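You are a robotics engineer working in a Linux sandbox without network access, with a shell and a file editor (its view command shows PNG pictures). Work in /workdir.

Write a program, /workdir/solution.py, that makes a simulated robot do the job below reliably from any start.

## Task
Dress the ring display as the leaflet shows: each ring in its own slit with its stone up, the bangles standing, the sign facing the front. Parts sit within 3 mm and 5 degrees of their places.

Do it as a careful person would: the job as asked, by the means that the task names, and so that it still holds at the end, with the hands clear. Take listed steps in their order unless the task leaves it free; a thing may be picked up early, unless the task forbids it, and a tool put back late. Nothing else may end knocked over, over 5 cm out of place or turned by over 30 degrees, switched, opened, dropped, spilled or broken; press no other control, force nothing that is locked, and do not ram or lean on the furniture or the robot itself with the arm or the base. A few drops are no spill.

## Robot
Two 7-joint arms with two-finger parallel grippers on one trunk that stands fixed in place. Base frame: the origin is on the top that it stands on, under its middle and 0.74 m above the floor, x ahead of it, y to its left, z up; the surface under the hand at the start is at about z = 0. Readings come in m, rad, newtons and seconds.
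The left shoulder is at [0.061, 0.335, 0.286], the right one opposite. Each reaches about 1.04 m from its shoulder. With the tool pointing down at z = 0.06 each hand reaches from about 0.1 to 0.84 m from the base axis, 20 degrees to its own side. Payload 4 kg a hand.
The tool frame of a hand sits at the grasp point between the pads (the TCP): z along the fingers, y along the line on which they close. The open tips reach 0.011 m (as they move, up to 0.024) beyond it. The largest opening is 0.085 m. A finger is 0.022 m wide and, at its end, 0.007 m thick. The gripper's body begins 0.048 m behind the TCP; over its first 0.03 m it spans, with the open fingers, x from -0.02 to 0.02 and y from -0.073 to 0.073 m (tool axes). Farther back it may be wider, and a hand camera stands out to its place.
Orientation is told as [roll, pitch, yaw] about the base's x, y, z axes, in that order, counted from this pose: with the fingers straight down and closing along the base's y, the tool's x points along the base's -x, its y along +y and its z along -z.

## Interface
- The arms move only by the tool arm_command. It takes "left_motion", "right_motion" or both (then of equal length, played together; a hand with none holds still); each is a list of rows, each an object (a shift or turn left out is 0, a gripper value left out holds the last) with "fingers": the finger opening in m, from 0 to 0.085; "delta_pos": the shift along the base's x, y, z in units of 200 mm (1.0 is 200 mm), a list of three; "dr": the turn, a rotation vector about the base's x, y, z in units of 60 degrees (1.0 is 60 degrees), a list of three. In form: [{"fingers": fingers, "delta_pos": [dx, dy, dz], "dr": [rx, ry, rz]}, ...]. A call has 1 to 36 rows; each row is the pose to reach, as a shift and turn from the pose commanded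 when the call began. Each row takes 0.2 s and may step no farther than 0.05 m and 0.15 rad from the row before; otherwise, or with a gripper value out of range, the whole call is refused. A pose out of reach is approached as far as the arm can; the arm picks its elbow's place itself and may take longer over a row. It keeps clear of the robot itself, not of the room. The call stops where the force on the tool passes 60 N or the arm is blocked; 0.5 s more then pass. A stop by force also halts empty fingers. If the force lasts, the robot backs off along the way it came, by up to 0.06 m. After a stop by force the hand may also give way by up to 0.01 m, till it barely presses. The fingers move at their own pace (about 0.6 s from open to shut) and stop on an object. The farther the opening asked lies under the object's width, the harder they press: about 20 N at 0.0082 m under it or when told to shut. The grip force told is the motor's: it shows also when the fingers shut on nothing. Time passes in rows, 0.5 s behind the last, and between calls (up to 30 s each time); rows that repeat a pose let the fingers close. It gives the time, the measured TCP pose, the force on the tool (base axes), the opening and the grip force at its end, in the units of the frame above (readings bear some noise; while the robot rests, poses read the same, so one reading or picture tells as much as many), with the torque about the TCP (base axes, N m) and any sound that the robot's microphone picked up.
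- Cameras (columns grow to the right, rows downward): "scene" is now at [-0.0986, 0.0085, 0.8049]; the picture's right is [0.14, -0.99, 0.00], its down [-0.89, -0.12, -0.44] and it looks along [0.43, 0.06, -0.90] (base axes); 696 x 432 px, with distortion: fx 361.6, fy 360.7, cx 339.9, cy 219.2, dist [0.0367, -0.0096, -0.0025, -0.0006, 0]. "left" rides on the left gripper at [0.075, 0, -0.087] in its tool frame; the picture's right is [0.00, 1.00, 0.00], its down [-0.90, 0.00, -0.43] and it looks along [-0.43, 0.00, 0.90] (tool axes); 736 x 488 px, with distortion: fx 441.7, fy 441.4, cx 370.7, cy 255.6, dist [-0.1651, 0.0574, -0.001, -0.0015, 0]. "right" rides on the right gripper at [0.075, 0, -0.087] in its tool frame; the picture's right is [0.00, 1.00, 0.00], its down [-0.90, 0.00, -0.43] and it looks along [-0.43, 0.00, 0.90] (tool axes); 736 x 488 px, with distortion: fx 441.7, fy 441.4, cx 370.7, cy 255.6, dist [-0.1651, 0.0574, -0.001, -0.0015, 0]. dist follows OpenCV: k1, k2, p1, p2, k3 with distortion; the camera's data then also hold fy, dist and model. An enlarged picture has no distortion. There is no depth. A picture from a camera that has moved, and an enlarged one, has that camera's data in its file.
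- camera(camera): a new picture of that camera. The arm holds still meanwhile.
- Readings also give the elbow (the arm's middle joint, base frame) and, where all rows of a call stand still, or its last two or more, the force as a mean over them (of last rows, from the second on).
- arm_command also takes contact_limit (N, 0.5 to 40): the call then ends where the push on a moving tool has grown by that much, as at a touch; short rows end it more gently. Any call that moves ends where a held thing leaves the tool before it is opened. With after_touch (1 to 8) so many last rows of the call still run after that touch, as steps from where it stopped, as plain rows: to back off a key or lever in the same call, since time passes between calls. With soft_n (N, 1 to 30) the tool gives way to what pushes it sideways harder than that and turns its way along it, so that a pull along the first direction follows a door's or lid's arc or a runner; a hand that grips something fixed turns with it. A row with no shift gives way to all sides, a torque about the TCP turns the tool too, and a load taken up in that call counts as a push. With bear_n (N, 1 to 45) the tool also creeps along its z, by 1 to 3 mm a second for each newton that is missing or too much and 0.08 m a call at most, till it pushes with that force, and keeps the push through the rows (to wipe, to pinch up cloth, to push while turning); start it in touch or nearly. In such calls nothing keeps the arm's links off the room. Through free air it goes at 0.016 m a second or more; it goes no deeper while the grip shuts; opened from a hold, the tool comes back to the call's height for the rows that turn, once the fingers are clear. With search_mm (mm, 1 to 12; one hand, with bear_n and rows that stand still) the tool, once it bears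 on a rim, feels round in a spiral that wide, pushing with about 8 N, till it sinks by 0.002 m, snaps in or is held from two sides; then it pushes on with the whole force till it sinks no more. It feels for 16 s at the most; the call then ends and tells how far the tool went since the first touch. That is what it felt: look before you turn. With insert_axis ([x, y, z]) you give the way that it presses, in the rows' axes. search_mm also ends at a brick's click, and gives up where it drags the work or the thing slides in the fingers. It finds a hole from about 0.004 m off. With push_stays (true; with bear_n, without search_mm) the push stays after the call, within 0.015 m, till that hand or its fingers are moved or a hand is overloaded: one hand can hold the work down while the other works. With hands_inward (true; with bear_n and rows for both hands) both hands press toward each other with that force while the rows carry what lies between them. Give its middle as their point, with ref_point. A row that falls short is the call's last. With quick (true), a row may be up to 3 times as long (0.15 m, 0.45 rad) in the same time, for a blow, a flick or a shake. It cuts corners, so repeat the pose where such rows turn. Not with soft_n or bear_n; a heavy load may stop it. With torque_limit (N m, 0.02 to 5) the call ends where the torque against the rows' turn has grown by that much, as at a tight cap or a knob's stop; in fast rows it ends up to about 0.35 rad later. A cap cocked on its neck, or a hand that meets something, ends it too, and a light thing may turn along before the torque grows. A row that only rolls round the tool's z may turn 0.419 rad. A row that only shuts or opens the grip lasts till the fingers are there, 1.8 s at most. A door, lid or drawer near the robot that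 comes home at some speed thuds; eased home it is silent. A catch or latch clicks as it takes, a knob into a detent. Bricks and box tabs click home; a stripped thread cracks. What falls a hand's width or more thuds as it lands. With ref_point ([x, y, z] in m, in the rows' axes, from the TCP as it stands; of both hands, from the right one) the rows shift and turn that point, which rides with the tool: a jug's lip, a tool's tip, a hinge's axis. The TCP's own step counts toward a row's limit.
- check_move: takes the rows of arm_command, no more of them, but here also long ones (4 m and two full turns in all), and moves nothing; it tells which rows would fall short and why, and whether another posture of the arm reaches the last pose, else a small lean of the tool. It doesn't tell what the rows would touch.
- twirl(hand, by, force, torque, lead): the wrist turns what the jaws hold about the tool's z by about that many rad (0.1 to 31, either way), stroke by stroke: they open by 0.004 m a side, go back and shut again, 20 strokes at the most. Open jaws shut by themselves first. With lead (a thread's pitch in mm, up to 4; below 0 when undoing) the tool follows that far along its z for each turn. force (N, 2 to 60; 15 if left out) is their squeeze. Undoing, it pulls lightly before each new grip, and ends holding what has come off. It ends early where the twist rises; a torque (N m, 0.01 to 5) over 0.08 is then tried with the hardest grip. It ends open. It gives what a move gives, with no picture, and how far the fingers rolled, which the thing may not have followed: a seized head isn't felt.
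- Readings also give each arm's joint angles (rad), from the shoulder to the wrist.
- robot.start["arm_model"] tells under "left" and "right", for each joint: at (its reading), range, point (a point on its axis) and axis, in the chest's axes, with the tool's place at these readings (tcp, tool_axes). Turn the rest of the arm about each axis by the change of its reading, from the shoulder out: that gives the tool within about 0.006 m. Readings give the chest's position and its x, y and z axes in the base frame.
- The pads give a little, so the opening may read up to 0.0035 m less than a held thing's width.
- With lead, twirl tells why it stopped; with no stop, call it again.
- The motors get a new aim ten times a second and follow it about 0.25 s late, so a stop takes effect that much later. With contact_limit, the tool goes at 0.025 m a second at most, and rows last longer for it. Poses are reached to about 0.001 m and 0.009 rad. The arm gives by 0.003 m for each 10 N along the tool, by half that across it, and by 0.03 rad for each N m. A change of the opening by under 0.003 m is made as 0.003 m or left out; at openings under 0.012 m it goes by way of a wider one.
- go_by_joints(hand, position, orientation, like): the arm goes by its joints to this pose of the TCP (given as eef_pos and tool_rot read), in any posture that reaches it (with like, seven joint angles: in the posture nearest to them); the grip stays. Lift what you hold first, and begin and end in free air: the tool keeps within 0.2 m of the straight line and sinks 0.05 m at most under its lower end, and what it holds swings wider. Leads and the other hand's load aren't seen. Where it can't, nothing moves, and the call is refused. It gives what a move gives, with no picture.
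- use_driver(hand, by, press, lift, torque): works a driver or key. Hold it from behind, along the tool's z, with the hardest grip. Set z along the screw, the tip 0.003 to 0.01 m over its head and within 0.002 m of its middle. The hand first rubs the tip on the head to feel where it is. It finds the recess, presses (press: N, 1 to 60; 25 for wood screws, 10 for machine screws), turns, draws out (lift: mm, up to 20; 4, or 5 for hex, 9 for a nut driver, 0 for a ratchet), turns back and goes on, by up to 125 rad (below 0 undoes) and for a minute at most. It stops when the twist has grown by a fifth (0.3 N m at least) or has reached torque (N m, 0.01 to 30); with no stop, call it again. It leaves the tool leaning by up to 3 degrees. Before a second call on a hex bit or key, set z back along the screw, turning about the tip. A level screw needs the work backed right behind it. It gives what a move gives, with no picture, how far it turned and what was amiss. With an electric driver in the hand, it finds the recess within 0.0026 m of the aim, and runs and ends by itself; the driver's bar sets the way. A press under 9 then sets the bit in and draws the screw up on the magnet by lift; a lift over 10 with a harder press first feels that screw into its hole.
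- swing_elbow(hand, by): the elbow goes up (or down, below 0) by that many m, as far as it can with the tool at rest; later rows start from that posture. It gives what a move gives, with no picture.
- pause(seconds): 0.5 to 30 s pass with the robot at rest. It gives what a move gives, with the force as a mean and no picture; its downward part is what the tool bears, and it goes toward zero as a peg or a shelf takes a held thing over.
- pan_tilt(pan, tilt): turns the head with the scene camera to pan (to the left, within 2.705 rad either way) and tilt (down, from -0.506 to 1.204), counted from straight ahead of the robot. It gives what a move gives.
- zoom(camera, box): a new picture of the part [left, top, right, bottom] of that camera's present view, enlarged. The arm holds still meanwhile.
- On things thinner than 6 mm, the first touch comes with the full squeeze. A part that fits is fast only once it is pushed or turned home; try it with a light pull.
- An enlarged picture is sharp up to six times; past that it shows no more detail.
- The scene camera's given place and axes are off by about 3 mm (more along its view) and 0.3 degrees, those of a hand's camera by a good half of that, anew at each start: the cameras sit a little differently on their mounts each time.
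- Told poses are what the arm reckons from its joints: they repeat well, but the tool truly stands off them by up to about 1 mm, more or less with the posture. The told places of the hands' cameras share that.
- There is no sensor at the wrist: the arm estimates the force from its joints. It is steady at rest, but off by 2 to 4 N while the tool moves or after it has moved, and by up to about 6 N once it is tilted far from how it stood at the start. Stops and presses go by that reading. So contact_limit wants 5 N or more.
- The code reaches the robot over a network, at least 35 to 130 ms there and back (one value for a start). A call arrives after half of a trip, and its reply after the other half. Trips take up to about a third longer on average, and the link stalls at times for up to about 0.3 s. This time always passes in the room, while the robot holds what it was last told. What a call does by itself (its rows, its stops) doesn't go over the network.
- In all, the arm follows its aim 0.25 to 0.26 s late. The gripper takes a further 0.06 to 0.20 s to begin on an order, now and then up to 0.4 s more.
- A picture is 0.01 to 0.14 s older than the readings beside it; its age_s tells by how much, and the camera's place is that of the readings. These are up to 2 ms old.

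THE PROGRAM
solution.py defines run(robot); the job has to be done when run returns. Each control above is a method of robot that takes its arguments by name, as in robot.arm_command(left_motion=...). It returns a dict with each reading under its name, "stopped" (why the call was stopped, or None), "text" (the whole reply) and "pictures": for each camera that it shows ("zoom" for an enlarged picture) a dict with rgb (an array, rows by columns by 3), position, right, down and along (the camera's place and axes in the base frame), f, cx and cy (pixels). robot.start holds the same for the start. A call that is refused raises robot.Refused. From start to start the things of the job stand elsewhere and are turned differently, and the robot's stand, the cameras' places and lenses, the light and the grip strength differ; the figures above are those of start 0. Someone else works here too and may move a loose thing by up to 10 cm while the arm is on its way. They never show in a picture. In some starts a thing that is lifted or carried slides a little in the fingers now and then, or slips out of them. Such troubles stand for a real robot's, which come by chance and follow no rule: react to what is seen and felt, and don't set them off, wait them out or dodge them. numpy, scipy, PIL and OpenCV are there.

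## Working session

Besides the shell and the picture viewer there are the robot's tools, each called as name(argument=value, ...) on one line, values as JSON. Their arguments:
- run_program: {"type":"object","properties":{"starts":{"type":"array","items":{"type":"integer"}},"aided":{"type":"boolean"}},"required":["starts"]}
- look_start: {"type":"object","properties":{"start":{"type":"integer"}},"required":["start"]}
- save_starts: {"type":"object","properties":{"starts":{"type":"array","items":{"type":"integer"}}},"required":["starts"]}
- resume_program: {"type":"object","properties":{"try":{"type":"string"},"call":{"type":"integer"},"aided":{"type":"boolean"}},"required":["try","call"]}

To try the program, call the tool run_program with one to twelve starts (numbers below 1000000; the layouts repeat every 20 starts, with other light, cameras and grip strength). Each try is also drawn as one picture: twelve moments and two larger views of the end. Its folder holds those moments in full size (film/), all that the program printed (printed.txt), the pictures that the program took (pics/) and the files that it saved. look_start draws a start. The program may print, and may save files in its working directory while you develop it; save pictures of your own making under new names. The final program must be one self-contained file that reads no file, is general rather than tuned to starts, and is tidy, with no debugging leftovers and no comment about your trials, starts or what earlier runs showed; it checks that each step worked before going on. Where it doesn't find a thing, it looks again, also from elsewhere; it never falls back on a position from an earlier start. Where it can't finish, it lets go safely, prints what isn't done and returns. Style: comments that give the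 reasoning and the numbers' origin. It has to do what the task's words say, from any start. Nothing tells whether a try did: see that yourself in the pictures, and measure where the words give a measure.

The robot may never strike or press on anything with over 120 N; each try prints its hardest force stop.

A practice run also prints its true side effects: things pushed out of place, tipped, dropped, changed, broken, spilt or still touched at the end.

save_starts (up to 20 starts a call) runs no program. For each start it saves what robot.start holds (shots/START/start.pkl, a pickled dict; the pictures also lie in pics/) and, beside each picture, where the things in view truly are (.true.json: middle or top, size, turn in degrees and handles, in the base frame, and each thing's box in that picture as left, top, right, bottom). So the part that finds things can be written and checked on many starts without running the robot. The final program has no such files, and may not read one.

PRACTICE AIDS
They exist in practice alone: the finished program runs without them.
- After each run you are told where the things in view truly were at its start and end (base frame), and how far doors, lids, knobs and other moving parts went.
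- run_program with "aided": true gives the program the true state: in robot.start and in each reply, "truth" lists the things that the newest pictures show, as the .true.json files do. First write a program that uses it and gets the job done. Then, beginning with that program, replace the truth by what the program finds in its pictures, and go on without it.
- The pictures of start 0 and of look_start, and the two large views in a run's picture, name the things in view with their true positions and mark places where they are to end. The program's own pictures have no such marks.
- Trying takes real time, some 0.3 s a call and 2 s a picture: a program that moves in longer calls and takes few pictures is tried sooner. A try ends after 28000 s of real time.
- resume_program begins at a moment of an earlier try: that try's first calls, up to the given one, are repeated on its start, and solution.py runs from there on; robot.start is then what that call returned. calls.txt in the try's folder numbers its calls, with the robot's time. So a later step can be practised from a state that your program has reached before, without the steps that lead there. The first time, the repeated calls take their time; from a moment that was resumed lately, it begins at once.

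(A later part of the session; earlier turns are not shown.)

View /workdir/v/a.png

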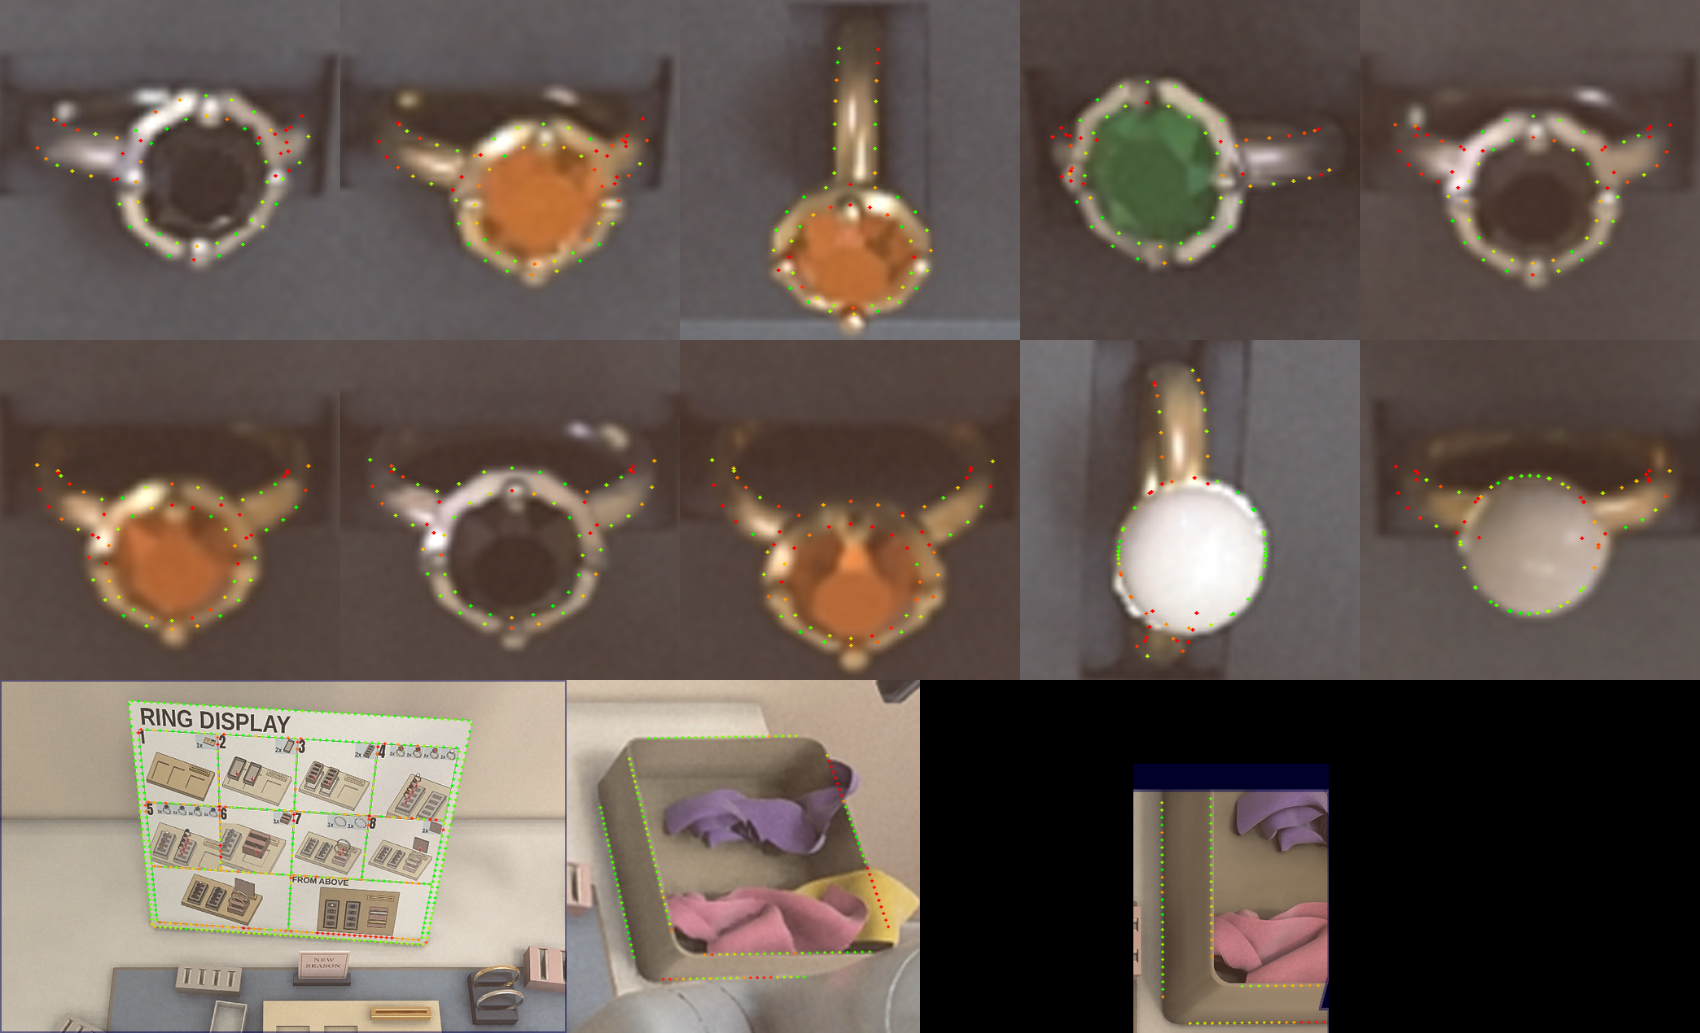

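```bash
cd /workdir && ls && wc -l src/* && cat src/00_head.py src/10_geometry.py src/20_shapes.py
```

```text
__pycache__
dev
pics
runs
shots
solution.py
src
start0
v
   26 src/00_head.py
  101 src/10_geometry.py
  107 src/20_shapes.py
  239 src/30_vision.py
   47 src/40_gripper.py
  178 src/50_arm.py
  698 total
"""Dress the ring display as its leaflet shows.

Lengths are in mm and angles in rad. A pose is a 4x4 matrix into the base frame.

Every thing is found by fitting a model of its edges to the pictures: first in the
scene camera's, then in those of the hand that takes it. A held part is measured
again, together with its place, just before it goes in, and checked afterwards.
"""
import itertools
from dataclasses import dataclass, field
from functools import cached_property, lru_cache

import cv2
import numpy as np
from numpy.linalg import inv, norm
from scipy.optimize import linear_sum_assignment
from scipy.spatial.transform import Rotation

DEG = np.pi / 180
X, Y, Z = np.eye(3)


class Trouble(Exception):
    """A step did not work out; the job decides whether to try again."""


# ---------------------------------------------------------------- geometry

def pose(shift=(0, 0, 0), turn=(0, 0, 0)):
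    """A pose from a shift and a rotation vector; both may be stacks."""
    shift, turn = np.broadcast_arrays(np.array(shift, float), np.array(turn, float))
    matrix = np.zeros(shift.shape[:-1] + (4, 4))
    matrix[..., :3, :3] = Rotation.from_rotvec(turn.copy()).as_matrix()
    matrix[..., :3, 3] = shift
    matrix[..., 3, 3] = 1
    return matrix


def apply(matrix, points):
    """Points (n x 3) moved by one pose or by each of a stack."""
    return points @ np.swapaxes(matrix[..., :3, :3], -1, -2) + matrix[..., None, :3, 3]


def rotvec(matrix):
    return Rotation.from_matrix(matrix[..., :3, :3]).as_rotvec()


def nudged(matrix, shift=(0, 0, 0), turn=(0, 0, 0)):
    """The pose shifted, and turned about its own origin, in the base's axes."""
    result = pose(turn=turn) @ matrix
    result[..., :3, 3] = matrix[..., :3, 3] + shift
    return result


def apart(a, b):
    """Distance and angle between two poses."""
    return norm(a[..., :3, 3] - b[..., :3, 3], axis=-1), norm(rotvec(inv(a) @ b), axis=-1)


def unit(vector):
    return vector / (norm(vector, axis=-1, keepdims=True) + 1e-12)


def angle_between(a, b):
    return np.arctan2(norm(np.cross(a, b), axis=-1), np.sum(a * b, -1))


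def swing(a, b):
    """The shortest turn that takes direction a to direction b."""
    return unit(np.cross(a, b)) * angle_between(a, b)


def box(x, y, z):
    """A box from its three spans; a single number is a half span about zero."""
    return np.array([span if np.ndim(span) else (-span, span) for span in (x, y, z)], float).T


def corners(a_box):
    return np.array(list(itertools.product(*a_box.T)))


def ray_spans(starts, ways, boxes):
    """How far along each ray it enters and leaves each box."""
    scale = 1 / np.where(abs(ways) < 1e-9, 1e-9, ways)[..., None, :]
    low, high = ((boxes[:, side] - starts[..., None, :]) * scale for side in (0, 1))
    return np.minimum(low, high).max(-1), np.maximum(low, high).min(-1)


def placed_boxes(poses, boxes):
    """Boxes that ride on poses, as rows: middle, three axes, half sizes."""
    middles = apply(poses, boxes.mean(1))
    axes = np.swapaxes(poses[..., None, :3, :3], -1, -2)
    rows = np.zeros(middles.shape[:-1] + (5, 3))
    rows[..., 0, :], rows[..., 1:4, :], rows[..., 4, :] = middles, axes, (boxes[:, 1] - boxes[:, 0]) / 2
    return rows


def separation(a, b):
    """The gap between pairs of placed boxes along their best separating axis."""
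    crossed = np.cross(a[:, 1:4, None], b[:, None, 1:4]).reshape(-1, 9, 3)
    axes = unit(np.concatenate([a[:, 1:4], b[:, 1:4], crossed], 1))
    gaps = abs(axes @ (a[:, 0] - b[:, 0])[..., None])
    for rows in (a, b):
        gaps = gaps - abs(axes @ np.swapaxes(rows[:, 1:4], 1, 2)) @ rows[:, 4, :, None]
    return np.where(norm(axes, axis=2) > 0.5, gaps[..., 0], -np.inf).max(1)


def clearance(moving, fixed, ample=30):
    """The least gap, up to `ample`, between each set of moving boxes and the fixed ones."""
    def extent(rows):
        return np.einsum("...ij,...i->...j", abs(rows[..., 1:4, :]), rows[..., 4, :])

    rough = abs(moving[:, :, None, 0] - fixed[:, 0]) - extent(moving)[:, :, None] - extent(fixed)
    which, one, other = np.nonzero(rough.max(-1) < ample)
    least = np.full(len(moving), float(ample))
    np.minimum.at(least, which, separation(moving[which, one], fixed[other]))
    return least


def between(a, b, step=45, turn=0.13):
    """Poses on the straight way from a to b, without a, in steps no longer than given."""
    distance, angle = apart(a, b)
    count = int(max(distance / step, angle / turn)) + 1
    share = np.arange(1, count + 1)[:, None] / count
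    return nudged(a, share * (b - a)[:3, 3], share * rotvec(b @ inv(a)))


# ---------------------------------------------------------------- shapes

class Shape:
    """A thing's edges, for finding it, and its solid boxes, for keeping clear of it.

    An edge point has a place, a direction and, where the edge is the outline of a
    rounded rod, the two half axes of the rod's section and the side that it lies on.
    """

    def __init__(self, name, edges, solids, pockets=(), opaque=None):
        self.name = name
        table = np.vstack(edges)
        self.points, self.tangents, self.axis_a, self.axis_b = np.split(table, 4, axis=1)
        self.solids = np.array(solids)
        self.pockets = np.reshape(pockets, (-1, 2, 3))
        self.opaque = np.reshape(solids if opaque is None else opaque, (-1, 2, 3))
        self.bounds = np.array([self.solids[:, 0].min(0), self.solids[:, 1].max(0)])
        self.radius = norm(corners(self.bounds), axis=1).max()

    def outline(self, eyes):
        """The edge points as seen from each eye, and the normals of their planes of sight."""
        planes = unit(np.cross(self.tangents, self.points - eyes))
        a, b = (np.sum(planes * axis, -1, keepdims=True) for axis in (self.axis_a, self.axis_b))
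        return self.points + (a * self.axis_a + b * self.axis_b) / (np.hypot(a, b) + 1e-9), planes

    def hides(self, points, eyes, own=False):
        """Which points the shape covers from the eyes. Sight is free within a pocket."""
        if not len(self.opaque):
            return np.zeros(points.shape[:-1], bool)
        ways = unit(eyes - points)
        free = np.zeros(points.shape[:-1] + (1,))
        if len(self.pockets):
            enter, leave = ray_spans(points, ways, self.pockets + [[-0.2], [0.2]])
            free = np.where((enter <= 0) & (leave > 0), leave, 0).max(-1, keepdims=True)
        enter, leave = ray_spans(points, ways, self.opaque + ([[0.15], [-0.15]] if own else 0))
        return (leave > np.maximum(enter, free)).any(-1)


def line(a, b, spacing, rod=0):
    """Edge points along a straight edge, or along both outlines of a rod of that radius."""
    a, b = np.array(a, float), np.array(b, float)
    count = max(round(norm(b - a) / spacing), 2)
    along = unit(b - a)
    first = unit(np.cross(along, Z if abs(along[2]) < 0.9 else X))
    points = a + (b - a) * (np.arange(count)[:, None] + 0.5) / count
    rest = [np.concatenate([side * along, rod * first, rod * np.cross(along, first)])
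            for side in ((1, -1) if rod else (1,))]
    return np.vstack([np.hstack([points, np.tile(row, (count, 1))]) for row in rest])


def rim(a_box, spacing, level=1):
    """The four edges round a box's top, or with level 0 round its bottom."""
    (x0, y0, _), (x1, y1, _) = a_box
    ring = [(x, y, a_box[level, 2]) for x, y in ((x0, y0), (x1, y0), (x1, y1), (x0, y1), (x0, y0))]
    return np.vstack([line(a, b, spacing) for a, b in zip(ring, ring[1:])])


def box_edges(a_box, spacing):
    uprights = [line((x, y, a_box[0, 2]), (x, y, a_box[1, 2]), spacing)
                for x in a_box[:, 0] for y in a_box[:, 1]]
    # The foot is often lost in its own shadow, so it gets fewer points.
    return np.vstack([rim(a_box, spacing), rim(a_box, 2 * spacing, 0)] + uprights)


def hoop(centre, normal, radius, count, radial, axial, sides=(1, -1)):
    """Both outlines of a round band whose section has these half widths."""
    first = unit(np.cross(normal, Y))
    angles = np.linspace(0, 2 * np.pi, count, endpoint=False)[:, None]
    out = np.cos(angles) * first + np.sin(angles) * np.cross(normal, first)
    return np.vstack([np.hstack([centre + radius * out, side * np.cross(normal, out), radial * out,
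                                 np.tile(axial * normal, (count, 1))]) for side in sides])


def slotted(name, body, slots, spacing):
    return Shape(name, [box_edges(body, spacing)] + [rim(slot, spacing * 0.7) for slot in slots],
                 [body], slots)


def row_of(xs, x, y, z):
    return [box(x, y, z) + (centre, 0, 0) for centre in xs]


# The sizes were measured in close pictures of the parts. As a part sits on the deck,
# its x points to the back and its z up.
SLITS = (-31.5, -10.5, 10.5, 31.5)
BANGLE_SLOTS = (-16, 16)
FRAME_HOLLOW = box(47, 20.5, (-5.5, 9.5))
FRAME = Shape("frame", [box_edges(box(49, 22.5, 9.5), 6), rim(FRAME_HOLLOW, 6), rim(FRAME_HOLLOW, 8, 0)],
              [box(49, 22.5, 9.5)], [FRAME_HOLLOW])
PAD = slotted("pad", box(46, 19.5, 9), row_of(SLITS, 5.25, 12.5, (-2, 9)), 6)
BLOCK = slotted("block", box(35, 29, 13), row_of(BANGLE_SLOTS, 6.5, 26, (-2, 13)), 6)
SIGN = Shape("sign", [box_edges(box(1.5, 35, 37.5), 4)], [box(1.5, 35, 37.5)])
BANGLE = Shape("bangle", [hoop(0, X, 30, 70, 1, 3)], [box(3, 31, 31)], opaque=())
RING = Shape("ring", [hoop(0, X, 9.5, 32, 0.8, 1.55), hoop(13.2 * Z, Z, 4.5, 20, 1, 1.05)],
             [box(1.6, 10.3, 10.3), box(5.5, 5.5, (10, 17))], opaque=())

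# The deck's origin is the middle of its top.
FRAME_RECESSES = [box(50, 23.5, (-4, 0)) + (-14, y, 0) for y in (83, 16)]
BLOCK_RECESS = box(36, 30, (-4, 0)) + (-14, -68, 0)
SOCKET = box(8, 42, (0, 11)) + (52, -68, 0)
SOCKET_SLOT = box(2.1, 35.75, (1, 11)) + (52, -68, 0)
DECK = Shape("deck",
             [box_edges(box(75, 125, (-15, 0)), 12), box_edges(SOCKET, 8), rim(SOCKET_SLOT, 8)]
             + [rim(recess, 8, level) for recess in FRAME_RECESSES + [BLOCK_RECESS] for level in (0, 1)],
             [box(75, 125, (-15, 0)), SOCKET], FRAME_RECESSES + [BLOCK_RECESS, SOCKET_SLOT])
```

```bash
cd /workdir && cat src/30_vision.py src/40_gripper.py
```

```text
# ---------------------------------------------------------------- vision

BLURS = (12, 8, 5, 3, 1.8, 1)   # px; a fit goes from coarse to fine
CLUTTER = 0.3                   # the edge support that a wrong pose gets by chance


class View:
    """A picture as an ideal pinhole camera at a known pose would have taken it."""

    def __init__(self, rgb, usable, camera, focal, centre):
        self.rgb, self.usable, self.camera, self.focal = rgb, usable, camera, focal
        self.centre = np.array(centre, float)
        self.fields = {}

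    @classmethod
    def of(cls, picture, camera=None):
        if camera is None:
            camera = told_camera(picture)
        rgb, focal = picture["rgb"], picture["f"]
        centre = np.array([picture["cx"], picture["cy"]])
        usable = np.full(rgb.shape[:2], 255, np.uint8)
        if "dist" in picture:
            # Straightening a barrel-shaped picture pushes its rim outward.
            lens = np.array([[focal, 0, centre[0]], [0, picture["fy"], centre[1]], [0, 0, 1]])
            centre = centre + (40, 20)
            ideal = np.array([[focal, 0, centre[0]], [0, focal, centre[1]], [0, 0, 1]])
            maps = cv2.initUndistortRectifyMap(lens, np.array(picture["dist"], float), None, ideal,
                                               (rgb.shape[1] + 80, rgb.shape[0] + 40), cv2.CV_32FC1)
            rgb = cv2.remap(rgb, *maps, cv2.INTER_CUBIC, borderMode=cv2.BORDER_REPLICATE)
            usable = cv2.remap(usable, *maps, cv2.INTER_NEAREST)
        return cls(rgb, cv2.erode(usable, np.ones((5, 5)), borderValue=0), camera, focal, centre)

    @property
    def eye(self):
        return self.camera[:3, 3]

    @property
    def lens(self):
        return np.array([[self.focal, 0, self.centre[0]], [0, self.focal, self.centre[1]], [0, 0, 1]])

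    def pixels(self, local):
        """Where points in the camera's own frame show."""
        return local[..., :2] / np.maximum(local[..., 2:], 1) * self.focal + self.centre

    def project(self, points):
        return self.pixels(apply(inv(self.camera), points))

    def rays(self, pixels):
        flat = (pixels - self.centre) / self.focal
        return np.concatenate([flat, np.ones_like(flat[..., :1])], -1) @ self.camera[:3, :3].T

    def at_height(self, pixels, z):
        rays = self.rays(pixels)
        return self.eye + rays * (z - self.eye[2])[..., None] / np.minimum(rays[..., 2:], -0.05)

    def shows(self, pixels):
        return lookup(self.usable, pixels, cv2.INTER_NEAREST) > 0

    def blank(self, points, margin=3):
        """Leave out the part of the picture that a convex body covers."""
        local = apply(inv(self.camera), points)
        if local[:, 2].min() > 5:
            hull = cv2.convexHull(np.clip(self.pixels(local), -9999, 9999).astype(np.int32))
            cv2.fillConvexPoly(self.usable, hull, 0)
            cv2.polylines(self.usable, [hull], True, 0, 2 * margin)

    @cached_property
    def edgels(self):
        """Edge points, found to a part of a pixel, with their doubled direction."""
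        # Logarithms make an edge in the hand's shadow count like one in the light.
        image = cv2.GaussianBlur(np.log(self.rgb.astype(np.float32) + 20), (0, 0), 0.9)
        gx, gy = (cv2.Scharr(image, -1, dx, 1 - dx, scale=1 / 32) for dx in (1, 0))
        tensor = cv2.GaussianBlur(np.dstack([(gx * gx - gy * gy).sum(2), 2 * (gx * gy).sum(2)]), (0, 0), 0.6)
        strength = np.sqrt(cv2.magnitude(tensor[..., 0].copy(), tensor[..., 1].copy()))
        grain = max(2.5 * np.median(strength), 0.006)
        rows, columns = np.nonzero((strength > 0.6 * grain) & (self.usable > 0))
        doubled, here = unit(tensor[rows, columns]), strength[rows, columns]
        heading = np.arctan2(doubled[:, 1], doubled[:, 0]) / 2
        across = np.stack([np.cos(heading), np.sin(heading)], 1)
        where = np.stack([columns, rows], 1)
        before, after = lookup(strength, where - across), lookup(strength, where + across)
        ridge = (here > before) & (here >= after)
        offset = 0.5 * (before - after)[ridge] / (before - 2 * here + after)[ridge]
        # The soft rim of a shadow does not stand out from the slope beside it.
        beside = np.minimum(lookup(strength, where - 3 * across), lookup(strength, where + 3 * across))
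        weight = 1 / (1 + (grain / np.maximum(here - beside, 1e-4)[ridge]) ** 3)
        return where[ridge] + across[ridge] * offset[:, None], doubled[ridge] * weight[:, None]

    def edges(self, blur):
        """The edgels blurred so that a clear line peaks at 1, as a map of doubled directions."""
        if blur not in self.fields:
            self.fields[blur] = spread_edgels(*self.edgels, self.usable.shape, blur)
        return self.fields[blur]


def overhead(views, area, z, grain):
    """One view, looking straight down with `grain` mm a pixel, of the area (x0, y0, x1, y1)
    at height z, put together from views that were all taken from the same place."""
    eye = views[0].eye
    width, height = int((area[3] - area[1]) / grain), int((area[2] - area[0]) / grain)
    camera = pose(eye)
    camera[:3, :3] = np.column_stack([-Y, -X, -Z])
    whole = View(None, None, camera, (eye[2] - z) / grain, (np.array(area[:1:-1]) - eye[1::-1]) / grain)
    total, weights = np.zeros((height, width, 3), np.float32), np.zeros((height, width, 1), np.float32)
    for view in views:
        warp = view.lens @ view.camera[:3, :3].T @ camera[:3, :3] @ inv(whole.lens)
        # Each fades out toward its rim, so that unlike exposures leave no seam.
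        fade = cv2.distanceTransform(view.usable, cv2.DIST_L2, 3).clip(0, 40) ** 2
        rgb, fade = (cv2.warpPerspective(image, warp, (width, height), flags=how | cv2.WARP_INVERSE_MAP)
                     for image, how in ((view.rgb, cv2.INTER_CUBIC), (fade, cv2.INTER_LINEAR)))
        total += rgb * fade[..., None]
        weights += fade[..., None]
    whole.rgb = (total / np.maximum(weights, 1e-3)).round().astype(np.uint8)
    whole.usable = cv2.erode((weights[..., 0] > 4).astype(np.uint8), np.ones((5, 5)), borderValue=0)
    return whole


def told_camera(picture):
    camera = pose(np.array(picture["position"]) * 1000)
    axes = np.column_stack([picture[axis] for axis in ("right", "down", "along")])
    camera[:3, :3] = Rotation.from_matrix(axes).as_matrix()
    return camera


def lookup(image, pixels, how=cv2.INTER_LINEAR):
    """The image's values at an array of (column, row) positions, 0 outside."""
    flat = np.clip(pixels, -9, 30000).astype(np.float32).reshape(-1, 2)
    count = len(flat)
    grid = np.resize(flat, (count // 1024 + 1, 1024, 2))    # OpenCV limits a map's width
    values = cv2.remap(image, grid, None, how)
    return values.reshape((-1,) + image.shape[2:])[:count].reshape(pixels.shape[:-1] + image.shape[2:])


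def spread_edgels(where, doubled, shape, blur):
    height, width = shape
    image = np.zeros((height * width, 2), np.float32)
    where = np.clip(where, 0, (width - 1.01, height - 1.01))
    whole, part = where.astype(int), where % 1
    for step in itertools.product((0, 1), repeat=2):
        share = np.where(step, part, 1 - part).prod(1)
        np.add.at(image, (whole + step) @ (1, width), (doubled * share[:, None]).astype(np.float32))
    image = cv2.GaussianBlur(image.reshape(height, width, 2), (0, 0), blur) * np.float32(2.6 * blur)
    return image / np.maximum(norm(image, axis=2, keepdims=True) / np.float32(1.3), 1)


def agreement(edges, normals):
    """How well edge map values back up lines with these normals; 0 from 30 degrees off."""
    nx, ny = normals[..., 0], normals[..., 1]
    along = edges[..., 0] * (nx * nx - ny * ny) + edges[..., 1] * 2 * nx * ny
    return np.maximum(2 * along - np.hypot(edges[..., 0], edges[..., 1]), 0)


class Sighting:
    """A shape's edges as one view would show them, at each of a stack of poses."""

    def __init__(self, view, shape, poses, others=()):
        self.view, self.shape = view, shape
        eyes = apply(inv(poses), view.eye[None])
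        points, _ = shape.outline(eyes)
        seen = ~shape.hides(points, eyes, own=True)
        world = apply(poses, points)
        for other in others:
            into = inv(other.pose)
            seen &= ~other.shape.hides(apply(into, world), apply(into, view.eye[None]))
        self.seen = seen & view.shows(view.project(world))

    def measure(self, poses, blur):
        """Each edge point's support, the way to the edge near it in px, and that way's
        derivatives by a shift and turn of the shape in its own frame."""
        view = self.view
        to_camera = inv(view.camera) @ poses
        points, planes = self.shape.outline(apply(inv(poses), view.eye[None]))
        local = apply(to_camera, points)
        normals = (planes @ np.swapaxes(to_camera[:, :3, :3], 1, 2))[..., :2]
        length = norm(normals, axis=-1, keepdims=True) + 1e-9
        normals /= length
        probes = view.pixels(local) + np.array([-blur, 0, blur])[:, None, None, None] * normals
        before, here, after = agreement(lookup(view.edges(blur), probes), normals)
        # For a blurred line the probes' centroid lies at 0.55 of the way to it.
        way = blur * (after - before) / (before + here + after + 0.05) / 0.55
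        slopes = np.concatenate([planes, np.cross(points, planes)], -1)
        slopes *= view.focal / (np.maximum(local[..., 2:], 1) * length)
        return np.minimum(here, 1) * self.seen, way, slopes


@dataclass
class Fit:
    pose: np.ndarray
    quality: float      # mean support of the edges that should show, 0 to 1
    coverage: float     # the share of the shape's edges that should show, summed over views
    score: float


def fit(shape, views, guesses, shift, turn, others=(), tries=24, axes=np.eye(3)):
    """The pose of a shape that best explains the views.

    shift and turn tell how far off a guess may be, along and about the given axes.
    Many tries start about the guesses and slide down ever less blurred edge maps;
    the worse half drops out at each step.
    """
    guesses = np.reshape(guesses, (-1, 4, 4))
    slack = np.concatenate([np.broadcast_to(shift, 3), np.broadcast_to(turn, 3)])
    origins = guesses[np.arange(max(tries, len(guesses))) % len(guesses)]
    jitter = np.random.default_rng(0).normal(size=(len(origins), 6)) * slack * 0.8
    jitter[:len(guesses)] = 0
    poses = nudged(origins, jitter[:, :3] @ axes.T, jitter[:, 3:] @ axes.T)
    scale = max(view.focal / norm(view.eye - guesses[0, :3, 3]) for view in views)
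    reach = scale * max(slack[:3].max(), slack[3:].max() * shape.radius / 2)
    blurs = [blur for blur in BLURS if blur <= max(0.7 * reach, 3)]

    def strain():
        turns = rotvec(poses @ inv(origins))
        return np.hstack([(poses - origins)[:, :3, 3] @ axes, turns @ axes]) / slack

    for blur in blurs:
        sightings = [Sighting(view, shape, poses, others) for view in views]
        # Neighbouring points err together: a view is worth some 40 separate ones.
        worth = 40 / len(shape.points) / (0.4 * blur) ** 2
        for _ in range(4):
            prior = np.zeros((len(poses), 6, 6))
            prior[:, :3, :3] = prior[:, 3:, 3:] = axes.T @ poses[:, :3, :3]
            prior /= slack[:, None]
            matrix = np.swapaxes(prior, 1, 2) @ prior
            pull = -np.swapaxes(prior, 1, 2) @ strain()[..., None]
            for sighting in sightings:
                support, way, slopes = sighting.measure(poses, blur)
                weighted = np.swapaxes(slopes * (worth * support)[..., None], 1, 2)
                matrix, pull = matrix + weighted @ slopes, pull + weighted @ way[..., None]
            step = np.linalg.solve(matrix, pull)[..., 0]
            poses = poses @ pose(step[:, :3], step[:, 3:])
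        backed = sum(sighting.measure(poses, blur)[0].mean(1) for sighting in sightings)
        shown = sum(sighting.seen.mean(1) for sighting in sightings)
        scores = backed - CLUTTER * shown - 0.003 * (strain() ** 2).sum(1)
        order = np.argsort(-scores)[:max(len(poses) * 2 // 3, 6)]
        poses, origins = poses[order], origins[order]
    best = order[0]
    return Fit(poses[0], backed[best] / max(shown[best], 0.05), shown[best], scores[best])


# ---------------------------------------------------------------- gripper

OPEN = 85
DOWN = pose(turn=np.pi * Y)     # fingers down, closing along y, the camera toward the robot

# Tool frame: the body, its flange, the cable plug, the two cameras and the wrist.
HAND_BOXES = np.array([box(20, 42, (-95, -48)), box(36, 36, (-355, -95)), box((-60, -35), 16, (-125, -80)),
                       box((55, 98), 19, (-117, -78)), box((35, 78), 47, (-165, -130))])


def tip(gap):
    """How far the fingertips reach beyond the TCP: they swing on links 57.5 long."""
    return np.sqrt(57.5 ** 2 - (gap / 2 - 5.7) ** 2) - 33


def mirrored(boxes):
    return np.array(list(boxes) + [np.sort(a_box * (1, -1, 1), axis=0) for a_box in boxes])


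def finger_boxes(gap):
    """Both fingers: the pad, its backing, and the links, which widen toward the body."""
    y, z = gap / 2, tip(gap)
    return mirrored([box(11, (y, y + 7.4), (z - 38, z)),
                     box(8, (y + 7, y + 13.5), (z - 42, z - 6)),
                     box(14, (y, y + 22), (z - 50, z - 34)),
                     box(15, (y, y + 33), (z - 62, z - 42)),
                     box(17, (y, y + 45 - gap / 6), (z - 75, z - 54)),
                     box(20, (12, 66 + gap / 12), (-85, -48 - gap / 20))])


def hand_boxes(gap):
    return np.vstack([finger_boxes(gap), HAND_BOXES])


def finger_outline(gap):
    """The edges of the pads that stand against the background in the hand's own camera."""
    inner, outer, end, edges = gap / 2 - 0.15, gap / 2 + 6.5, tip(gap), []
    for side in (1, -1):
        # The tip's corner is rounded; only its outer outline is real.
        corner = line((6.5, side * (inner + 1.3), end - 4.5), (6.5, side * (outer - 1), end - 4.5), 0.5, 4.5)
        edges += [corner[corner[:, 4] > 0],
                  line((11, side * outer, end - 12), (11, side * outer, end - 4), 2),
                  line((-10.6, side * inner, end - 30), (-10.6, side * inner, end - 5), 2),
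                  line((-7, side * inner, end), (7, side * inner, end), 1.5)]
    return Shape("fingers", edges, finger_boxes(gap), opaque=())
```

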